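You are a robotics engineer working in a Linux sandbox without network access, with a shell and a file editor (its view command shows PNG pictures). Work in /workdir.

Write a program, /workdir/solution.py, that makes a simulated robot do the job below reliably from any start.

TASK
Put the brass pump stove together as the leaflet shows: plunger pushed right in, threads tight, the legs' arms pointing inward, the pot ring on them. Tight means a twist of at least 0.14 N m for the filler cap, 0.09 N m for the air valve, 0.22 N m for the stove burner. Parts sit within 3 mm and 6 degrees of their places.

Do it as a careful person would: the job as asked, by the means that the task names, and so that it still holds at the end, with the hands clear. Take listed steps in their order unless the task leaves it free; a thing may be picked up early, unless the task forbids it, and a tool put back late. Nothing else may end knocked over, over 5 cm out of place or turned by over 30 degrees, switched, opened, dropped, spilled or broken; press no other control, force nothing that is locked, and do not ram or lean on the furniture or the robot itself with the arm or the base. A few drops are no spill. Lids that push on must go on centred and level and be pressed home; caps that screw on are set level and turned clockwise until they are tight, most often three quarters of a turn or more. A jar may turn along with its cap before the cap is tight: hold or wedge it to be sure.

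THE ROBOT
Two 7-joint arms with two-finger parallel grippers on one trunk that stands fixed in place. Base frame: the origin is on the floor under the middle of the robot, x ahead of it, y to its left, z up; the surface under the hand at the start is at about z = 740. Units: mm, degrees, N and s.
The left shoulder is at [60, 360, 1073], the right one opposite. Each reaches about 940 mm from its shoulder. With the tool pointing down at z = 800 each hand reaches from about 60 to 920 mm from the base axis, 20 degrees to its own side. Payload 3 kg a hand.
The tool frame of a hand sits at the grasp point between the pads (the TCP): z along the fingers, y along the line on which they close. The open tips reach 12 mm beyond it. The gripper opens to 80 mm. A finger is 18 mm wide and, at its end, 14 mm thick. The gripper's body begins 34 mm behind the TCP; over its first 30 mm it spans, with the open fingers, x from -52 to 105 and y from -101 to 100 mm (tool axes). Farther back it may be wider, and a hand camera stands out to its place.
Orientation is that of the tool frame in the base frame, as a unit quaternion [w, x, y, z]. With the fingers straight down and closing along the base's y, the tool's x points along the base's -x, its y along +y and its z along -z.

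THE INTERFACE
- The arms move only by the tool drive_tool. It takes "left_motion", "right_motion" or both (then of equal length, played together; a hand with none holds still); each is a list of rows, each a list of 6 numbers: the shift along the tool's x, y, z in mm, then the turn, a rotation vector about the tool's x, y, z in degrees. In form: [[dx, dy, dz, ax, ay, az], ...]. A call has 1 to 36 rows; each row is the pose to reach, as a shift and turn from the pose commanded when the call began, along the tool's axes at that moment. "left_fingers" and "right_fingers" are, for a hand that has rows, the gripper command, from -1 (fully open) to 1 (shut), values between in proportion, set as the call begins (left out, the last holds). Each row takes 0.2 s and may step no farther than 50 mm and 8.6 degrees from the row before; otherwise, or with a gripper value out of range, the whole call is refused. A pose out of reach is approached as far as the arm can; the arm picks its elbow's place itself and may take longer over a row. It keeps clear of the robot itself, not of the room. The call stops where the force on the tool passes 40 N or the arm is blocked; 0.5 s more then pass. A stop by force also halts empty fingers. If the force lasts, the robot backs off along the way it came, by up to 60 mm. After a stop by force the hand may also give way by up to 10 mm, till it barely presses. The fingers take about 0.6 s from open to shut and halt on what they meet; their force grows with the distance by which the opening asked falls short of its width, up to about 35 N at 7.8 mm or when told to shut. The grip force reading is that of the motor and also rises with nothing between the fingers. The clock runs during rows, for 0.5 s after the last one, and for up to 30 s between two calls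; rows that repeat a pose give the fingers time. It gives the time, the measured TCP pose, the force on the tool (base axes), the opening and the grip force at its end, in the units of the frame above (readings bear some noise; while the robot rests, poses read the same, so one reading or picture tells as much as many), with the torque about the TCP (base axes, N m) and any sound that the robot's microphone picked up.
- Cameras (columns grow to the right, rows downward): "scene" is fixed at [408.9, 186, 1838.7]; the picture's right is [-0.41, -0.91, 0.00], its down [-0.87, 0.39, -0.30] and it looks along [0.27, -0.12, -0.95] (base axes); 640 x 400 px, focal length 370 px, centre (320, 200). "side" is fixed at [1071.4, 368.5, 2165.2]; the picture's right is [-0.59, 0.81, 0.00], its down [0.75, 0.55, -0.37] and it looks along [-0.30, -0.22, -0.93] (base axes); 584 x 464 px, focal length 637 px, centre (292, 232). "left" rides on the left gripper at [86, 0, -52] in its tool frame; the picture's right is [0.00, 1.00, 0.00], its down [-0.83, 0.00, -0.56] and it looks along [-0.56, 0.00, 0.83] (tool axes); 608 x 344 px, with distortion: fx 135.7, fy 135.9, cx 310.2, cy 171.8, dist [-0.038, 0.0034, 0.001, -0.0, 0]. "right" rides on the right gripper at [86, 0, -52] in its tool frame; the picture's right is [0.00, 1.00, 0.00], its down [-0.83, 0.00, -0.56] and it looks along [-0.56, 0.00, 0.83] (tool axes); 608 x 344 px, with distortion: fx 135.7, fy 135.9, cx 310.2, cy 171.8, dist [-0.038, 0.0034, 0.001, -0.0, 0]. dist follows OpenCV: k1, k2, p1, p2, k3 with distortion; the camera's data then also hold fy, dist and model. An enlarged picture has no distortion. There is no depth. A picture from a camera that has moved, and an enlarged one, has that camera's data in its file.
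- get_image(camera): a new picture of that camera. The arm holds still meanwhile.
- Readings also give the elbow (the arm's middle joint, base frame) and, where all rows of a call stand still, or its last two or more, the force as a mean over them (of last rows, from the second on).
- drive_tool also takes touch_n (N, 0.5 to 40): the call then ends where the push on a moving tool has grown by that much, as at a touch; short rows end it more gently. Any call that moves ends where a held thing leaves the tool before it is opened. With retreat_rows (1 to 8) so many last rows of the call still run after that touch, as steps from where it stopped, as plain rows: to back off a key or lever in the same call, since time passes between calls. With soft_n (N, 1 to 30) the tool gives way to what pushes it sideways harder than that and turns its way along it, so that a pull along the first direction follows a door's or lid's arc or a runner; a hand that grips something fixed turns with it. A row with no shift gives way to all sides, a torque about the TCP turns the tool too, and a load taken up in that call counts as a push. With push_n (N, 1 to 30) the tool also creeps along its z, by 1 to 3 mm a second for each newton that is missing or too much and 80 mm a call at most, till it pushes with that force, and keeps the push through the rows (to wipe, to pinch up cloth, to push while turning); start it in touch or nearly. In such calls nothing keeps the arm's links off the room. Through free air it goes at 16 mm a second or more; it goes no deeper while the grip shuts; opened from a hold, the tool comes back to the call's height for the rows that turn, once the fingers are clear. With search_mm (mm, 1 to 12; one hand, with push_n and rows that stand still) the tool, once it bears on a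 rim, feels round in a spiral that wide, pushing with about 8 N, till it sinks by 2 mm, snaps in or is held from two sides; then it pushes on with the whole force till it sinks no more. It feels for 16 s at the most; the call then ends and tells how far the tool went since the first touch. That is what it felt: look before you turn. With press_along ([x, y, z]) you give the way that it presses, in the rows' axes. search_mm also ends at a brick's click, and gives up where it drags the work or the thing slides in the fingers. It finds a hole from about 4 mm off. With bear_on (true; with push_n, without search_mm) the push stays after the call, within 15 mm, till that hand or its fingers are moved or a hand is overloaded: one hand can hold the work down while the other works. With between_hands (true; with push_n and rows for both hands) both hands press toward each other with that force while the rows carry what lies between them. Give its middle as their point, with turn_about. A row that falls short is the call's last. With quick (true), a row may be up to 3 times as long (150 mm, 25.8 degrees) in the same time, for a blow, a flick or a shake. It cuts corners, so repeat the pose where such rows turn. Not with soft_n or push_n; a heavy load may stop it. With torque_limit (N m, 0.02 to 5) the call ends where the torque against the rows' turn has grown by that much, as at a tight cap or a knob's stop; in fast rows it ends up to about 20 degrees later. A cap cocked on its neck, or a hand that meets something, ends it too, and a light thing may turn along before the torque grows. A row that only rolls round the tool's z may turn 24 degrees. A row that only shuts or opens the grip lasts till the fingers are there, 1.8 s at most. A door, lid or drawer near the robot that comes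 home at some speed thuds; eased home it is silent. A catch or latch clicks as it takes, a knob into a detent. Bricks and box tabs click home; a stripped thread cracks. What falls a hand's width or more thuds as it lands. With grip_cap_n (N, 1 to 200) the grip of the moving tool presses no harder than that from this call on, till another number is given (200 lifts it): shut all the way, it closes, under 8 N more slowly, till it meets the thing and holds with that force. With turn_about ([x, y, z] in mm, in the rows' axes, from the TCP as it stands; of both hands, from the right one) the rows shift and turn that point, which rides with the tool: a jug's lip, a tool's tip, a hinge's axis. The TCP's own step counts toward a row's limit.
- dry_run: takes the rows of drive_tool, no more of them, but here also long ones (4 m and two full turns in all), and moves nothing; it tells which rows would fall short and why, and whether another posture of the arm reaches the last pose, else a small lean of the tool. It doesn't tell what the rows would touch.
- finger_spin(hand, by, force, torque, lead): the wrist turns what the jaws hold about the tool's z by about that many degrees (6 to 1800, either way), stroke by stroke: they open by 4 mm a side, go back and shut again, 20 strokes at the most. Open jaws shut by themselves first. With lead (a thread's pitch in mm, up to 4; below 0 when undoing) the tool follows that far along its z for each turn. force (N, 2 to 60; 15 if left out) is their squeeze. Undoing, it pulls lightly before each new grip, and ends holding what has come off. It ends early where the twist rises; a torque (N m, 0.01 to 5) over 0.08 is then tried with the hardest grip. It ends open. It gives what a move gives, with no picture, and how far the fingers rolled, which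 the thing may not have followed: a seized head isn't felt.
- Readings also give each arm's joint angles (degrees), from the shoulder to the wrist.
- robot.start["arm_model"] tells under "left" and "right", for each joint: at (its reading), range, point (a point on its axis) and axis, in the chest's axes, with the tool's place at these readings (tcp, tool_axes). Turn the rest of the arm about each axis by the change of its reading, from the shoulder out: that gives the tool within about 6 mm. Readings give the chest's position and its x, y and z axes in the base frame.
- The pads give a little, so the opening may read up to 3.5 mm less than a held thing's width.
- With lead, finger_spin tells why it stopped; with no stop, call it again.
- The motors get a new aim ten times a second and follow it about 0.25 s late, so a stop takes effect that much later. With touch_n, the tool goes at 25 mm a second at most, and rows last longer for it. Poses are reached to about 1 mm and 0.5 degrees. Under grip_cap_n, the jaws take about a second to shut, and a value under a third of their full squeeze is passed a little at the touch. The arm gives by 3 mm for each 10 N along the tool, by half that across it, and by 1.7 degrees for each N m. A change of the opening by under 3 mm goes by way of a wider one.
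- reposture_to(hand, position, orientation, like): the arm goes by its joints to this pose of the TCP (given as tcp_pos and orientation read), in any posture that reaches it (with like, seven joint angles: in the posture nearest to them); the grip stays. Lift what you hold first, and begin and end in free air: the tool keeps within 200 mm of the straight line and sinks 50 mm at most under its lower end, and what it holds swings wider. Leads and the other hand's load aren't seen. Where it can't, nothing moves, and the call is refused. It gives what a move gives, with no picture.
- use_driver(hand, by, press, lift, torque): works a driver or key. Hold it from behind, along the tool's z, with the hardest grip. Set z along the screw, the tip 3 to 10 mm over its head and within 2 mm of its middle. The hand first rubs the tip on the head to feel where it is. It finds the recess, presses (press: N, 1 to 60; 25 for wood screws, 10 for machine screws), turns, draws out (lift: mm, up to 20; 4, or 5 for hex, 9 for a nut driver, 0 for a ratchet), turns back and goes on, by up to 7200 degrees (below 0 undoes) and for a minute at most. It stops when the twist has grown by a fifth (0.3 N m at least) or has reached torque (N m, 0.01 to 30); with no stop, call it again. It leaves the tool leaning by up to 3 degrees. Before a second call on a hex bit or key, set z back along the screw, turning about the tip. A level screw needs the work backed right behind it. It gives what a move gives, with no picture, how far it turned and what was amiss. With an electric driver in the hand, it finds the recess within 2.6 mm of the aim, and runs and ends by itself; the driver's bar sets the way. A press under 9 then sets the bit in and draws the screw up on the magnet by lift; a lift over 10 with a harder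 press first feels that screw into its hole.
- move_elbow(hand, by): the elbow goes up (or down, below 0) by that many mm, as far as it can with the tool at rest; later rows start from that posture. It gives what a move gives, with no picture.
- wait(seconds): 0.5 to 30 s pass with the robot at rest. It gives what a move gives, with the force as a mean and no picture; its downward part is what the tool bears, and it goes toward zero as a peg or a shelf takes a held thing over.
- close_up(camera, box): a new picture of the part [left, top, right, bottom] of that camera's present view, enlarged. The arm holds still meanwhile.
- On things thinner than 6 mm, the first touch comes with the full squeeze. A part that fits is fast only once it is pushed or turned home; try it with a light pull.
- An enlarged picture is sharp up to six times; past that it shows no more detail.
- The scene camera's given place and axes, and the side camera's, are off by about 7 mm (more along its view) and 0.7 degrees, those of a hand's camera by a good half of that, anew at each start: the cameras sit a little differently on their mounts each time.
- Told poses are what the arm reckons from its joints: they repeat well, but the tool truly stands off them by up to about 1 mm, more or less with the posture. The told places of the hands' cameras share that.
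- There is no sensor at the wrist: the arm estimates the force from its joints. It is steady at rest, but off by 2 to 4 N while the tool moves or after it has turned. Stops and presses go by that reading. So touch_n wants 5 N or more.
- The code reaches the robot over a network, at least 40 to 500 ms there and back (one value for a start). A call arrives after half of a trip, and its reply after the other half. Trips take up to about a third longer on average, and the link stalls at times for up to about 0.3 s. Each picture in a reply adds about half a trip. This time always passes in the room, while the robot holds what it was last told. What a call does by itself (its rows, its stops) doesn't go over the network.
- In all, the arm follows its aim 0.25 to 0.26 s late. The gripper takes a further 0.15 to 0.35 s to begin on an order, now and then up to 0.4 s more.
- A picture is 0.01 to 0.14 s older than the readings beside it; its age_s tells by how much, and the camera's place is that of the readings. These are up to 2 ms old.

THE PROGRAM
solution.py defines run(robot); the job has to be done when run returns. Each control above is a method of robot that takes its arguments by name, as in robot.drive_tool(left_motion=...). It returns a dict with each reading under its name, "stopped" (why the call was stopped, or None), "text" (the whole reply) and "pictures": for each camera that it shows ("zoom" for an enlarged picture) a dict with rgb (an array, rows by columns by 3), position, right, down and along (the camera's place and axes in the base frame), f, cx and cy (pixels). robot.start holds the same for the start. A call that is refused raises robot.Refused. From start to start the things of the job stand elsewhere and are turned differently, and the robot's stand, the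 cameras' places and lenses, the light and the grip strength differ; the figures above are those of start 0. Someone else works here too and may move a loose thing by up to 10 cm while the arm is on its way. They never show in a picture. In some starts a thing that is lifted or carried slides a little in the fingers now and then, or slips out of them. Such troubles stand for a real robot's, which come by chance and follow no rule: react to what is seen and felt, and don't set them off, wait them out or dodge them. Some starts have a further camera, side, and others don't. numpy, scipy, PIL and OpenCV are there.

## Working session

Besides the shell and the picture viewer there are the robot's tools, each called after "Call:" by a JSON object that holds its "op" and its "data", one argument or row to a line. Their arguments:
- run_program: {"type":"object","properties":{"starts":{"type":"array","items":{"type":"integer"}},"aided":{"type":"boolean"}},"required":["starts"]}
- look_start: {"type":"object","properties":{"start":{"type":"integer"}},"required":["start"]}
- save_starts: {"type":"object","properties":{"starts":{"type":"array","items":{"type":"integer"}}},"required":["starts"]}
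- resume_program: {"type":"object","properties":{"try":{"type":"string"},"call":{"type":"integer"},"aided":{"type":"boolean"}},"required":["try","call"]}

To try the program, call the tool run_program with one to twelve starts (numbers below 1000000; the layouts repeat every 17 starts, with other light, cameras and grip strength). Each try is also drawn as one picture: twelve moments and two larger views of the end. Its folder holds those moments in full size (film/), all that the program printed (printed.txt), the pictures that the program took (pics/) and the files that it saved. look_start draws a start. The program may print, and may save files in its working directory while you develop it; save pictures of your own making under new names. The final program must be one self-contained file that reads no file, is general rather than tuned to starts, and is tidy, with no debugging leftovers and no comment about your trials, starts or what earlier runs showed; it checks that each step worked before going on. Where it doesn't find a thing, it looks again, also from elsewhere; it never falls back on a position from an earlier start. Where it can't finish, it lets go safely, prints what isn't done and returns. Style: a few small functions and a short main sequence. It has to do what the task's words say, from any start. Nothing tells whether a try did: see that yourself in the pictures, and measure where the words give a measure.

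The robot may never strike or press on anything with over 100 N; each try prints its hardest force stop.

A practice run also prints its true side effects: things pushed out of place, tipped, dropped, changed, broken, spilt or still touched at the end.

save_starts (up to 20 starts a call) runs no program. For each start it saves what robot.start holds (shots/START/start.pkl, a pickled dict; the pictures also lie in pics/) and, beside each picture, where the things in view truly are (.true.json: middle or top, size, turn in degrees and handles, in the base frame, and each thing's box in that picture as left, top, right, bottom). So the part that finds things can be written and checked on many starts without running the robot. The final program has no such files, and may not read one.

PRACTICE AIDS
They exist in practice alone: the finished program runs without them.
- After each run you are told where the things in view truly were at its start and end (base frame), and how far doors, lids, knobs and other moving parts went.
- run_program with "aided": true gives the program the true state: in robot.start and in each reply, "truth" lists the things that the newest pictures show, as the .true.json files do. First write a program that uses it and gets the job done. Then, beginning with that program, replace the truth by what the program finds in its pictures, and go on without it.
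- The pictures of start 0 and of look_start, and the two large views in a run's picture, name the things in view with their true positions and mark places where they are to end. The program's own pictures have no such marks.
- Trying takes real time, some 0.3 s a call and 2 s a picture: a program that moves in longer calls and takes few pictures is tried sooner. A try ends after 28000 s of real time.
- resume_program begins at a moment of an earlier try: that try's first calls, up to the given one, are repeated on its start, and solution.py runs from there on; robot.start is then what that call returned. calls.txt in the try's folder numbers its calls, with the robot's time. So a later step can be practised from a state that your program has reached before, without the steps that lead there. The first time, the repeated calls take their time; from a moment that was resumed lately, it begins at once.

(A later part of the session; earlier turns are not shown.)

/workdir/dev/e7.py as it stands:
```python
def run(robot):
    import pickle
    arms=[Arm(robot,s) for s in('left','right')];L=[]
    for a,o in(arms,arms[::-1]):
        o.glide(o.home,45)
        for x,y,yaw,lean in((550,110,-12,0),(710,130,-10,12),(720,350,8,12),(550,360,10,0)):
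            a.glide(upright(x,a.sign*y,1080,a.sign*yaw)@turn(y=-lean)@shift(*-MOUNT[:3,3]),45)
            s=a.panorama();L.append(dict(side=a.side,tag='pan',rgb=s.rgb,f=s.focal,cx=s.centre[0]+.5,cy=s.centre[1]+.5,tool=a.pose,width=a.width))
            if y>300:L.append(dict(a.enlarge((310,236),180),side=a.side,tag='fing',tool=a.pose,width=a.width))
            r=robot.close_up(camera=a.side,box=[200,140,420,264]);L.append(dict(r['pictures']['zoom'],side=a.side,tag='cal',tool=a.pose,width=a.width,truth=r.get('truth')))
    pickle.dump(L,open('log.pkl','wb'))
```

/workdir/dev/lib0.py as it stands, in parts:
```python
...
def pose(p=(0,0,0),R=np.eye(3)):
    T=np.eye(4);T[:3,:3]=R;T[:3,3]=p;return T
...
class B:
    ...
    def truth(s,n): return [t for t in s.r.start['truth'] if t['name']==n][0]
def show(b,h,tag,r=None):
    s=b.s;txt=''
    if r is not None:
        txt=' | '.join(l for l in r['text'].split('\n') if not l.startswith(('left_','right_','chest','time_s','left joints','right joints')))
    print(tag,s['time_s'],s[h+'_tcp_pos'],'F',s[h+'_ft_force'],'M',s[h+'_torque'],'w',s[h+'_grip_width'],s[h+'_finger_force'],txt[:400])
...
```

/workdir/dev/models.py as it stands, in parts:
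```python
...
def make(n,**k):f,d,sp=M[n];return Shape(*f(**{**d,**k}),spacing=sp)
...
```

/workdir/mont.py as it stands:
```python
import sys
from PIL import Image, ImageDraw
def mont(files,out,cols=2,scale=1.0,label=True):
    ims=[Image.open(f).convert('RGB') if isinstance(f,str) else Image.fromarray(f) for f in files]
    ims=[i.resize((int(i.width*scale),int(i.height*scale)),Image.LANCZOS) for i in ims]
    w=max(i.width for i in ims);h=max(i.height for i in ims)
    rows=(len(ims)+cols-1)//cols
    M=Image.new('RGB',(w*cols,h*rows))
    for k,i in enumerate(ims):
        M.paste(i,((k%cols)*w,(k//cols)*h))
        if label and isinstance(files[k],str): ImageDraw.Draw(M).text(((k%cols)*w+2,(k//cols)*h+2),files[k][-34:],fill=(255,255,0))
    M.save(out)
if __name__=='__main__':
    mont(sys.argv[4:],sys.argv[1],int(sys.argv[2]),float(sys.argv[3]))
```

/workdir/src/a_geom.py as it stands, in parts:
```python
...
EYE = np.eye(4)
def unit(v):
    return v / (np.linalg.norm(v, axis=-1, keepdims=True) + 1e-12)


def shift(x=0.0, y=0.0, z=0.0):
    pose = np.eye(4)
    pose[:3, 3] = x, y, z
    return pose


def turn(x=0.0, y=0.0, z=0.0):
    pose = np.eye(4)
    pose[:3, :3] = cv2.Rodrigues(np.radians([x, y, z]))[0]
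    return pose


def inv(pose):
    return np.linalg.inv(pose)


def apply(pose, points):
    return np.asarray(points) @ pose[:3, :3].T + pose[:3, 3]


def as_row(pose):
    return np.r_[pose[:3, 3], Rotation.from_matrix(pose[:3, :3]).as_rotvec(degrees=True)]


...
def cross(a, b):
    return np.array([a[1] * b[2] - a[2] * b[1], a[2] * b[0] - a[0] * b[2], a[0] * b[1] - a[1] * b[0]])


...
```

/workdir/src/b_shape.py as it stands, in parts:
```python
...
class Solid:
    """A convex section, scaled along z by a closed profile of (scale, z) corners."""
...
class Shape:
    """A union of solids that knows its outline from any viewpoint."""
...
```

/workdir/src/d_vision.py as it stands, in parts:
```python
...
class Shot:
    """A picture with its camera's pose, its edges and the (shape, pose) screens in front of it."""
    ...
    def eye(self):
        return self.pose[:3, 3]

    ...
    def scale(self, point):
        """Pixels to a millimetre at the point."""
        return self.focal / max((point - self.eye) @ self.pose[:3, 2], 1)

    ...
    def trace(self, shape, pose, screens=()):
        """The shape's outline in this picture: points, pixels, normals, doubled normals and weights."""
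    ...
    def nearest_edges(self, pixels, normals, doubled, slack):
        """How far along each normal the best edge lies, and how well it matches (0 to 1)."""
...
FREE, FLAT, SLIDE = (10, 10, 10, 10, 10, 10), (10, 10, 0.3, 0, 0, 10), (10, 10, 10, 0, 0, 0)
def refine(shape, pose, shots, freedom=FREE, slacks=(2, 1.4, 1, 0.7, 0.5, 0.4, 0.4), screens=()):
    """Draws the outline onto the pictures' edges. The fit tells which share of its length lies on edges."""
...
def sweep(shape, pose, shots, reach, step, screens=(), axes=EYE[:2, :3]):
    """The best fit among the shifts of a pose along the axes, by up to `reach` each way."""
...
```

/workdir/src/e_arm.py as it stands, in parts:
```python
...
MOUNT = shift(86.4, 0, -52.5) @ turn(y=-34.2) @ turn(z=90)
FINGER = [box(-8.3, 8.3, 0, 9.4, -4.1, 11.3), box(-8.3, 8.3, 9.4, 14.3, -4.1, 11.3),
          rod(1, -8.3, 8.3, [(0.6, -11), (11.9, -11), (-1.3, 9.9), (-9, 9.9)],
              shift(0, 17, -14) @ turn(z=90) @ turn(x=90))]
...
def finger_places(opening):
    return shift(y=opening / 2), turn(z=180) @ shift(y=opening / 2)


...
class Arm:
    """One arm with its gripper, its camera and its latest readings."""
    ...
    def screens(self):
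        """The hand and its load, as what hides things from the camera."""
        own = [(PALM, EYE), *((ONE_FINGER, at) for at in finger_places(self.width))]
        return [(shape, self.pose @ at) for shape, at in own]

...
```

```bash
cd /workdir && cat > src/f_calib.py <<'EOF'
# ---------------------------------------------------------------- the cameras' mounts

OPEN_FINGERS = Shape(*(Solid(s.profile, s.section, at @ s.at) for s in FINGER for at in finger_places(80)))


def mount_by_fingers(mount, picture):
    """The mount, shifted till the open fingers lie where the picture shows them."""
    shots = [Shot(picture, mount)]
    rough = sweep(OPEN_FINGERS, EYE, shots, 12, 1.2, axes=np.eye(3))
    return inv(refine(OPEN_FINGERS, rough.pose, shots, SLIDE, (1, 0.6, 0.4, 0.3, 0.2, 0.2)).pose) @ mount


def common_spots(shots):
    """For pairs of shots: their numbers and the rays, in each camera's frame, to spots that both show."""
    sift, found = cv2.SIFT_create(1200, contrastThreshold=0.015), []
    for shot in shots:
        spots, looks = sift.detectAndCompute(cv2.cvtColor(shot.rgb, cv2.COLOR_RGB2GRAY), None)
        pixels = np.reshape([spot.pt for spot in spots], (-1, 2)) - 0.25
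        found.append((unit(np.c_[pixels - shot.centre, np.full(len(pixels), shot.focal)]), looks))
    for i, j in combinations(range(len(shots)), 2):
        if np.linalg.norm(shots[i].eye - shots[j].eye) > 50 and min(len(found[i][0]), len(found[j][0])) > 1:
            pairs = [(best.queryIdx, best.trainIdx) for best, second in
                     cv2.BFMatcher().knnMatch(found[i][1], found[j][1], k=2) if best.distance < 0.7 * second.distance]
            first, second = np.array(pairs, int).reshape(-1, 2).T
            yield i, j, found[i][0][first], found[j][0][second]


def calibrate(views, finger_pictures):
    """Turns each camera on its mount till the rays to common spots meet, and corrects the (arm, shot) views."""
    arms, spots = list(finger_pictures), list(common_spots([shot for _, shot in views]))
    tools = [shot.pose @ inv(arm.mount) for arm, shot in views]
    mounts = [mount_by_fingers(arm.mount, finger_pictures[arm]) for arm in arms]

    def set_mounts(turns):
        for arm, mount, degrees in zip(arms, mounts, turns.reshape(-1, 3)):
            arm.mount = turn(*degrees) @ mount
        for (arm, shot), tool in zip(views, tools):
            shot.pose = tool @ arm.mount

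    def misses(turns):
        set_mounts(turns)
        errors = [turns / 4]
        for i, j, first, second in spots:
            a, b = views[i][1].pose, views[j][1].pose
            planes = unit(np.cross(a[:3, 3] - b[:3, 3], first @ a[:3, :3].T))
            errors.append(np.degrees((planes * (second @ b[:3, :3].T)).sum(1)))
        return np.concatenate(errors)

    turns = np.zeros(3 * len(arms))
    for spread in (1, 0.3, 0.1):
        turns = least_squares(misses, turns, loss="cauchy", f_scale=spread).x
    set_mounts(turns)


EOF
cat > dev/off.py <<'EOF'
# offline helpers on recorded surveys
import sys,glob,pickle,time,json;sys.path.insert(0,'/workdir/dev');sys.path.insert(0,'/workdir')
from mont import mont
for f in sorted(glob.glob('/workdir/src/*.py')):exec(compile(open(f).read(),f,'exec'))
np.set_printoptions(suppress=True,linewidth=200,precision=2)
STARTS=(0,2,3,4,5,7,8,9,11,12,14,16)
class FakeRobot:
    def __init__(s,n):s.start=pickle.load(open(f'/workdir/shots/{n}/start.pkl','rb'))
def load(n,cache=True):
    L=pickle.load(open(f'/workdir/runs/020_start{n}/log.pkl','rb'));r=FakeRobot(n);A={s:Arm(r,s) for s in('left','right')};V=[];F={};truth={}
    for p in L:
        a=A[p['side']];a.pose,a.width=p['tool'],p['width']
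        if p['tag']=='fing':F[a]=p;continue
        V.append((a,Shot(p,a.pose@MOUNT,a.screens())));V[-1][1].tag=p['tag']
        for t in p.get('truth') or []:truth[t['name'],tuple(t['centre'])]=t
    for f in glob.glob(f'/workdir/shots/{n}/pics/*.true.json'):
        j=json.load(open(f))
        for t in (j if isinstance(j,list) else j['things']):truth[t['name'],tuple(t['centre'])]=t
    fn=f'/workdir/runs/020_start{n}/mounts.pkl'
    if cache:
        M=pickle.load(open(fn,'rb'))
        for a,s in V:s.pose=s.pose@inv(MOUNT)@M[a.side]
    else:
        calibrate(V,F);pickle.dump({s:a.mount for s,a in A.items()},open(fn,'wb'))
    return A,[s for _,s in V],list(truth.values())
def draw(shot,items,s=1,flip=True,gam=.7):
    im=cv2.resize((255*(shot.rgb/255)**gam).astype('u1'),None,fx=s,fy=s,interpolation=cv2.INTER_CUBIC)
    for k,(sh,T) in enumerate(items):
        pts,px,n,d,w=shot.trace(sh,T,items[:k]+items[k+1:])
        if len(px)==0:continue
        _,m=shot.nearest_edges(px,n,d,max(.9,.4*shot.scale(apply(T,sh.middle))))
        for u,q in zip(px,m):
            x,y=np.round((u+.5)*s-.5).astype(int);im[y,x]=(0,255,0) if q>.4 else (255,0,255)
    return im[::-1,::-1].copy() if flip else im
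EOF
cat > dev/t2.py <<'EOF'
from off import *
import models
SH={'filler cap':models.make('cap'),'spirit dish':models.make('dish'),'flame ring':models.make('ring'),'flame spreader':models.make('spreader'),'pot ring':models.make('pot')}
for n in map(int,sys.argv[1:]):
    t0=time.time();A,S,T=load(n,False);t1=time.time();E=[];R=[]
    for t in T:
        if t['name'] in SH and t['tilt']==0:
            sh=SH[t['name']];P=shift(*t['centre'])@turn(z=t['yaw'])@shift(*-sh.middle);P[2,3]=min((740,752,762),key=lambda z:abs(z-P[2,3]));F=refine(sh,P,S,SLIDE);E.append(np.r_[F.pose[:3,3]-P[:3,3],F.share])
            for s in S:
                G=refine(sh,F.pose,[s],SLIDE,(1.5,1,.7))
                if G.length>100:R.append(np.linalg.norm(np.cross(G.pose[:3,3]-F.pose[:3,3],unit(s.eye-P[:3,3]))))
    print(n,'t%.0f'%(t1-t0),*[as_row(a.mount@inv(MOUNT)) for a in A.values()],'err',np.mean(E,0),'view res %.2f %.2f'%(np.median(R),np.percentile(R,90)))
EOF
cd dev; export OMP_NUM_THREADS=1; (python3 t2.py 0 2 3 4 5 7 > /tmp/o1 & python3 t2.py 8 9 11 12 14 16 >/tmp/o2; wait); cat /tmp/o1 /tmp/o2
```

```text
0 t6 [ 2.26  0.57 -1.63  0.2  -0.01 -0.18] [-1.92 -0.91  5.26 -0.31  0.04  0.12] err [ 0.41 -0.24 -2.04  0.58] view res 0.26 0.50
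2 t6 [ 4.89 -4.17  4.01  0.22  0.28  0.39] [-2.66  1.54  0.97  0.11 -0.43 -0.22] err [ 0.86  0.33 -1.61  0.51] view res 0.34 0.68
3 t7 [ 1.6  -1.83 -0.67  0.31 -0.13 -0.08] [-3.28 -1.61  2.2   0.14  0.16 -0.08] err [ 0.61  0.09 -0.54  0.59] view res 0.25 0.96
4 t6 [-0.49 -1.85  6.63  0.05  0.08 -0.29] [ 4.23  3.39 -1.16  0.31  0.05  0.3 ] err [ 0.46 -0.19 -1.82  0.59] view res 0.32 0.79
5 t5 [-4.13  1.75  7.01  0.12  0.09 -0.23] [ 4.78 -5.66  1.27  0.27  0.12 -0.05] err [ 1.14  0.14 -2.16  0.6 ] view res 0.30 0.82
7 t4 [ 0.25  1.79  4.62 -0.23  0.61 -0.09] [-2.92  6.46  7.38 -0.06 -0.03  0.12] err [ 0.98  0.09 -2.23  0.63] view res 0.21 0.54
8 t6 [ 0.63 -2.6   8.62 -0.13 -0.01 -0.16] [ 1.73  2.08 -2.1  -0.39 -0.62  0.36] err [ 0.35  0.53 -2.51  0.56] view res 0.33 1.06
9 t5 [-0.69  0.01  5.99 -0.38 -0.08  0.2 ] [ 0.96 -1.23  7.16  0.13 -0.29  0.37] err [ 0.22  0.48 -1.56  0.53] view res 0.39 0.77
11 t5 [ 0.54  0.9   8.2  -0.3   0.15 -0.4 ] [-1.57 -0.25  4.63 -0.06  0.08  0.11] err [ 0.09 -1.08 -1.53  0.58] view res 0.30 0.51
12 t6 [-0.28 -1.48  5.08 -0.03  0.34 -0.25] [ 0.44 -0.71  8.85  0.29 -0.07 -0.3 ] err [ 0.66 -0.65 -2.47  0.56] view res 0.17 0.49
14 t6 [ 0.45 -1.42 -7.59  0.13 -0.14 -0.18] [ 0.73  1.33  4.75  0.58  0.18 -0.09] err [ 1.87  0.42 -2.64  0.51] view res 0.27 0.70
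16 t7 [-2.72 -3.62 -2.72 -0.13 -0.31  0.02] [ 6.73  0.39 -3.02  0.14 -0.03  0.03] err [ 1.08 -0.34 -2.22  0.62] view res 0.28 0.46
```

```bash
cd /workdir && ls -la . src dev
```

```text
.:
total 72
drwxr-xr-x  9 agent agent  4096 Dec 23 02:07 .
drwxr-xr-x 22 root  root   4096 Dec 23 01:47 ..
drwxr-xr-x  2 agent agent  4096 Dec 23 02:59 dev
-rw-r--r--  1 agent agent   908 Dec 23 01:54 lay.py
-rw-r--r--  1 agent agent   732 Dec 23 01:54 mont.py
drwxr-xr-x  2 agent agent  4096 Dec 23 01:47 pics
drwxr-xr-x 44 agent agent  4096 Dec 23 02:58 runs
drwxr-xr-x 19 agent agent  4096 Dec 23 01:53 shots
-rw-r--r--  1 agent agent 22490 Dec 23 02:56 solution.py
drwxr-xr-x  2 agent agent  4096 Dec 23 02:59 src
drwxr-xr-x  3 agent agent  4096 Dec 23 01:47 start0
drwxr-xr-x  2 agent agent  4096 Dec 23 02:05 v

dev:
total 80
drwxr-xr-x 2 agent agent 4096 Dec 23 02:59 .
drwxr-xr-x 9 agent agent 4096 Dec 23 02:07 ..
-rw-r--r-- 1 agent agent 4280 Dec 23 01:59 ba.py
-rw-r--r-- 1 agent agent  975 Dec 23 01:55 e1.py
-rw-r--r-- 1 agent agent  983 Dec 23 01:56 e2.py
-rw-r--r-- 1 agent agent 1521 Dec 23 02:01 e3.py
-rw-r--r-- 1 agent agent  863 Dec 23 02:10 e4.py
-rw-r--r-- 1 agent agent 1674 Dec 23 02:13 e5.py
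-rw-r--r-- 1 agent agent 1096 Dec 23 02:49 e6.py
-rw-r--r-- 1 agent agent  807 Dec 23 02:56 e7.py
-rw-r--r-- 1 agent agent 3183 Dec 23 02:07 fitm.py
-rw-r--r-- 1 agent agent 3440 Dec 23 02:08 fitpad.py
-rw-r--r-- 1 agent agent 3888 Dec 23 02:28 lib0.py
-rw-r--r-- 1 agent agent 4313 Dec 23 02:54 models.py
-rw-r--r-- 1 agent agent 1900 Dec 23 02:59 off.py
-rw-r--r-- 1 agent agent 1152 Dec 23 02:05 rect.py
-rw-r--r-- 1 agent agent  669 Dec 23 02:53 t1.py
-rw-r--r-- 1 agent agent  922 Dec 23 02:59 t2.py

src:
total 40
drwxr-xr-x 2 agent agent 4096 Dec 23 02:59 .
drwxr-xr-x 9 agent agent 4096 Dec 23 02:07 ..
-rw-r--r-- 1 agent agent 1890 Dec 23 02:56 a_geom.py
-rw-r--r-- 1 agent agent 5055 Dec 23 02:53 b_shape.py
-rw-r--r-- 1 agent agent 7866 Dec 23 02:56 d_vision.py
-rw-r--r-- 1 agent agent 6872 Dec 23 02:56 e_arm.py
-rw-r--r-- 1 agent agent 2681 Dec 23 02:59 f_calib.py
```

```bash
cd /workdir && cat src/a_geom.py src/b_shape.py
```

```text
"""Puts the brass pump stove together in the leaflet's order.

Things are found by fitting the outlines of their shapes to the edges in the pictures.
Poses are 4 x 4 matrices in the base frame; units are mm, degrees, N and N m.
"""
from dataclasses import dataclass
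from itertools import combinations, product, takewhile

import cv2
import numpy as np
from scipy import ndimage
from scipy.optimize import least_squares
from scipy.spatial import cKDTree
from scipy.spatial.transform import Rotation

# ---------------------------------------------------------------- geometry

EYE = np.eye(4)


def unit(v):
    return v / (np.linalg.norm(v, axis=-1, keepdims=True) + 1e-12)


def shift(x=0.0, y=0.0, z=0.0):
    pose = np.eye(4)
    pose[:3, 3] = x, y, z
    return pose


def turn(x=0.0, y=0.0, z=0.0):
    pose = np.eye(4)
    pose[:3, :3] = cv2.Rodrigues(np.radians([x, y, z]))[0]
    return pose


def inv(pose):
    return np.linalg.inv(pose)


def apply(pose, points):
    return np.asarray(points) @ pose[:3, :3].T + pose[:3, 3]


def as_row(pose):
    return np.r_[pose[:3, 3], Rotation.from_matrix(pose[:3, :3]).as_rotvec(degrees=True)]


def as_pose(row):
    return shift(*row[:3]) @ turn(*row[3:])


def about(point, motion):
    return shift(*point) @ motion @ shift(*-np.asarray(point))


def angle(a, b):
    return np.degrees(np.arccos(np.clip(np.dot(a, b), -1, 1)))


def heading(v):
    return np.degrees(np.arctan2(v[1], v[0]))


def grid(*axes):
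    return np.stack(np.meshgrid(*axes, indexing="ij"), -1)


def thin(points, pitch):
    """The first of the points in each cube of that size."""
    return points[np.unique(np.round(points / pitch) @ [1e8, 1e4, 1], return_index=True)[1]]


def cross(a, b):
    return np.array([a[1] * b[2] - a[2] * b[1], a[2] * b[0] - a[0] * b[2], a[0] * b[1] - a[1] * b[0]])


def wrap(degrees):
    return (degrees + 180) % 360 - 180


# ---------------------------------------------------------------- shapes


def polygon(sides):
    a = 2 * np.pi * (np.arange(sides) + 0.5) / sides
    return np.c_[np.cos(a), np.sin(a)] / np.cos(np.pi / sides)


ROUND, SLIM, SQUARE = polygon(48), polygon(24), polygon(4)


class Solid:
    """A convex section, scaled along z by a closed profile of (scale, z) corners."""

    def __init__(self, profile, section=ROUND, at=EYE):
        self.profile, self.section, self.at = np.array(profile, float), np.array(section, float), at

    def contains(self, points):
        p = apply(inv(self.at), points)
        normals = (np.roll(self.section, -1, 0) - self.section) @ [[0, -1], [1, 0]]
        normals /= (normals * self.section).sum(1)[:, None]
        r = np.hypot(p[:, 0], p[:, 1]) if len(normals) > 8 else (p[:, :2] @ normals.T).max(1)
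        inside = np.zeros(len(p), bool)
        for (r0, z0), (r1, z1) in zip(self.profile, np.roll(self.profile, -1, 0)):
            if z0 != z1:
                inside ^= ((z0 > p[:, 2]) != (z1 > p[:, 2])) & (r < r0 + (p[:, 2] - z0) * (r1 - r0) / (z1 - z0))
        return inside

    def edges(self, spacing):
        """Short pieces of the mesh's edges: middle, vector and the normals of the faces on both sides."""
        v = apply(self.at, [[(*(r * s), z) for s in self.section] for r, z in self.profile])
        around, along = np.roll(v, -1, 1) - v, np.roll(v, -1, 0) - v
        face = unit(np.cross(around + np.roll(around, -1, 0), along))
        edges = np.concatenate([np.stack([v, around, face, np.roll(face, 1, 0)], 2),
                                np.stack([v, along, face, np.roll(face, 1, 1)], 2)]).reshape(-1, 4, 3)
        bend = np.linalg.norm(edges[:, 2] - edges[:, 3], axis=1)
        count = np.ceil(np.linalg.norm(edges[:, 1], axis=1) / spacing - 1e-6).astype(int) * (bend > 1e-4)
        pieces = np.repeat(edges, count, 0)
        pieces[:, 1] /= np.repeat(count, count)[:, None]
        pieces[:, 0] += pieces[:, 1] * np.concatenate([np.arange(n) + 0.5 for n in count])[:, None]
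        return pieces


def rod(radius, z0, z1, section=ROUND, at=EYE):
    return Solid([(0, z0), (radius, z0), (radius, z1), (0, z1)], section, at)


def box(x0, x1, y0, y1, z0, z1, at=EYE):
    return rod(1, z0, z1, SQUARE * [(x1 - x0) / 2, (y1 - y0) / 2], at @ shift((x0 + x1) / 2, (y0 + y1) / 2))


class Shape:
    """A union of solids that knows its outline from any viewpoint."""

    def __init__(self, *solids, spacing=1.5):
        edges = [solid.edges(spacing) for solid in solids]
        self.pieces = np.concatenate(edges)
        points = self.pieces[:, 0]
        self.sharp = (self.pieces[:, 2] * self.pieces[:, 3]).sum(1) < 0.8
        self.cell = spacing / 3
        self.low, self.high = points.min(0) - 2 * self.cell, points.max(0) + 2 * self.cell
        filled = np.zeros(((self.high - self.low) / self.cell).astype(int) + 2, bool)
        for solid, own in zip(solids, edges):
            span = ((own[:, 0] - self.low) / self.cell).astype(int)
            cells = grid(*map(np.arange, span.min(0), span.max(0) + 2)).reshape(-1, 3)
            filled[tuple(cells[solid.contains(self.low + self.cell * cells)].T)] = True
        self.core = ndimage.binary_erosion(filled)
        self.skin = thin(np.r_[points[self.sharp], self.low + self.cell * np.argwhere(filled & ~self.core)], 3)
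        self.shell = thin(self.skin, 11)
        self.middle = np.array([0, 0, (self.low[2] + self.high[2]) / 2])
        self.radius = np.linalg.norm(points - self.middle, axis=1).max()

    def hides(self, points, eye):
        """Which points the shape hides from the eye, all in its own frame."""
        rays = unit(eye - points) + 1e-9
        a, b = (self.low - points) / rays, (self.high - points) / rays
        enter, leave = np.maximum(np.minimum(a, b).max(1), self.cell), np.maximum(a, b).min(1)
        hidden = leave > enter
        steps = enter[hidden, None] + (leave - enter)[hidden, None] * np.linspace(0, 1, 28) ** 1.5
        cells = ((points - self.low)[hidden, None] + steps[..., None] * rays[hidden, None]) / self.cell + 0.5
        index = np.ravel_multi_index(cells.astype(int).T, self.core.shape, mode="clip")
        hidden[hidden] = self.core.ravel()[index].any(0)
        return hidden

    def outline(self, pose, eye, screens=()):
        """Middles, vectors and weights of the edges seen from the eye, past (shape, pose) screens."""
        own_eye = apply(inv(pose), eye)
        faces = (np.einsum("nkj,nj->nk", self.pieces[:, 2:], own_eye - self.pieces[:, 0]) > 0).sum(1)
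        seen = np.flatnonzero((faces == 1) | (self.sharp & (faces == 2)))
        for shape, at in [(self, pose), *screens]:
            seen = seen[~shape.hides(apply(inv(at) @ pose, self.pieces[seen, 0]), apply(inv(at), eye))]
        points, vectors = apply(pose, self.pieces[seen, 0]), self.pieces[seen, 1] @ pose[:3, :3].T
        length = np.sqrt(np.abs((vectors ** 2).sum(1) - (vectors * unit(points - eye)).sum(1) ** 2))
        return points, vectors, length / faces[seen]
```

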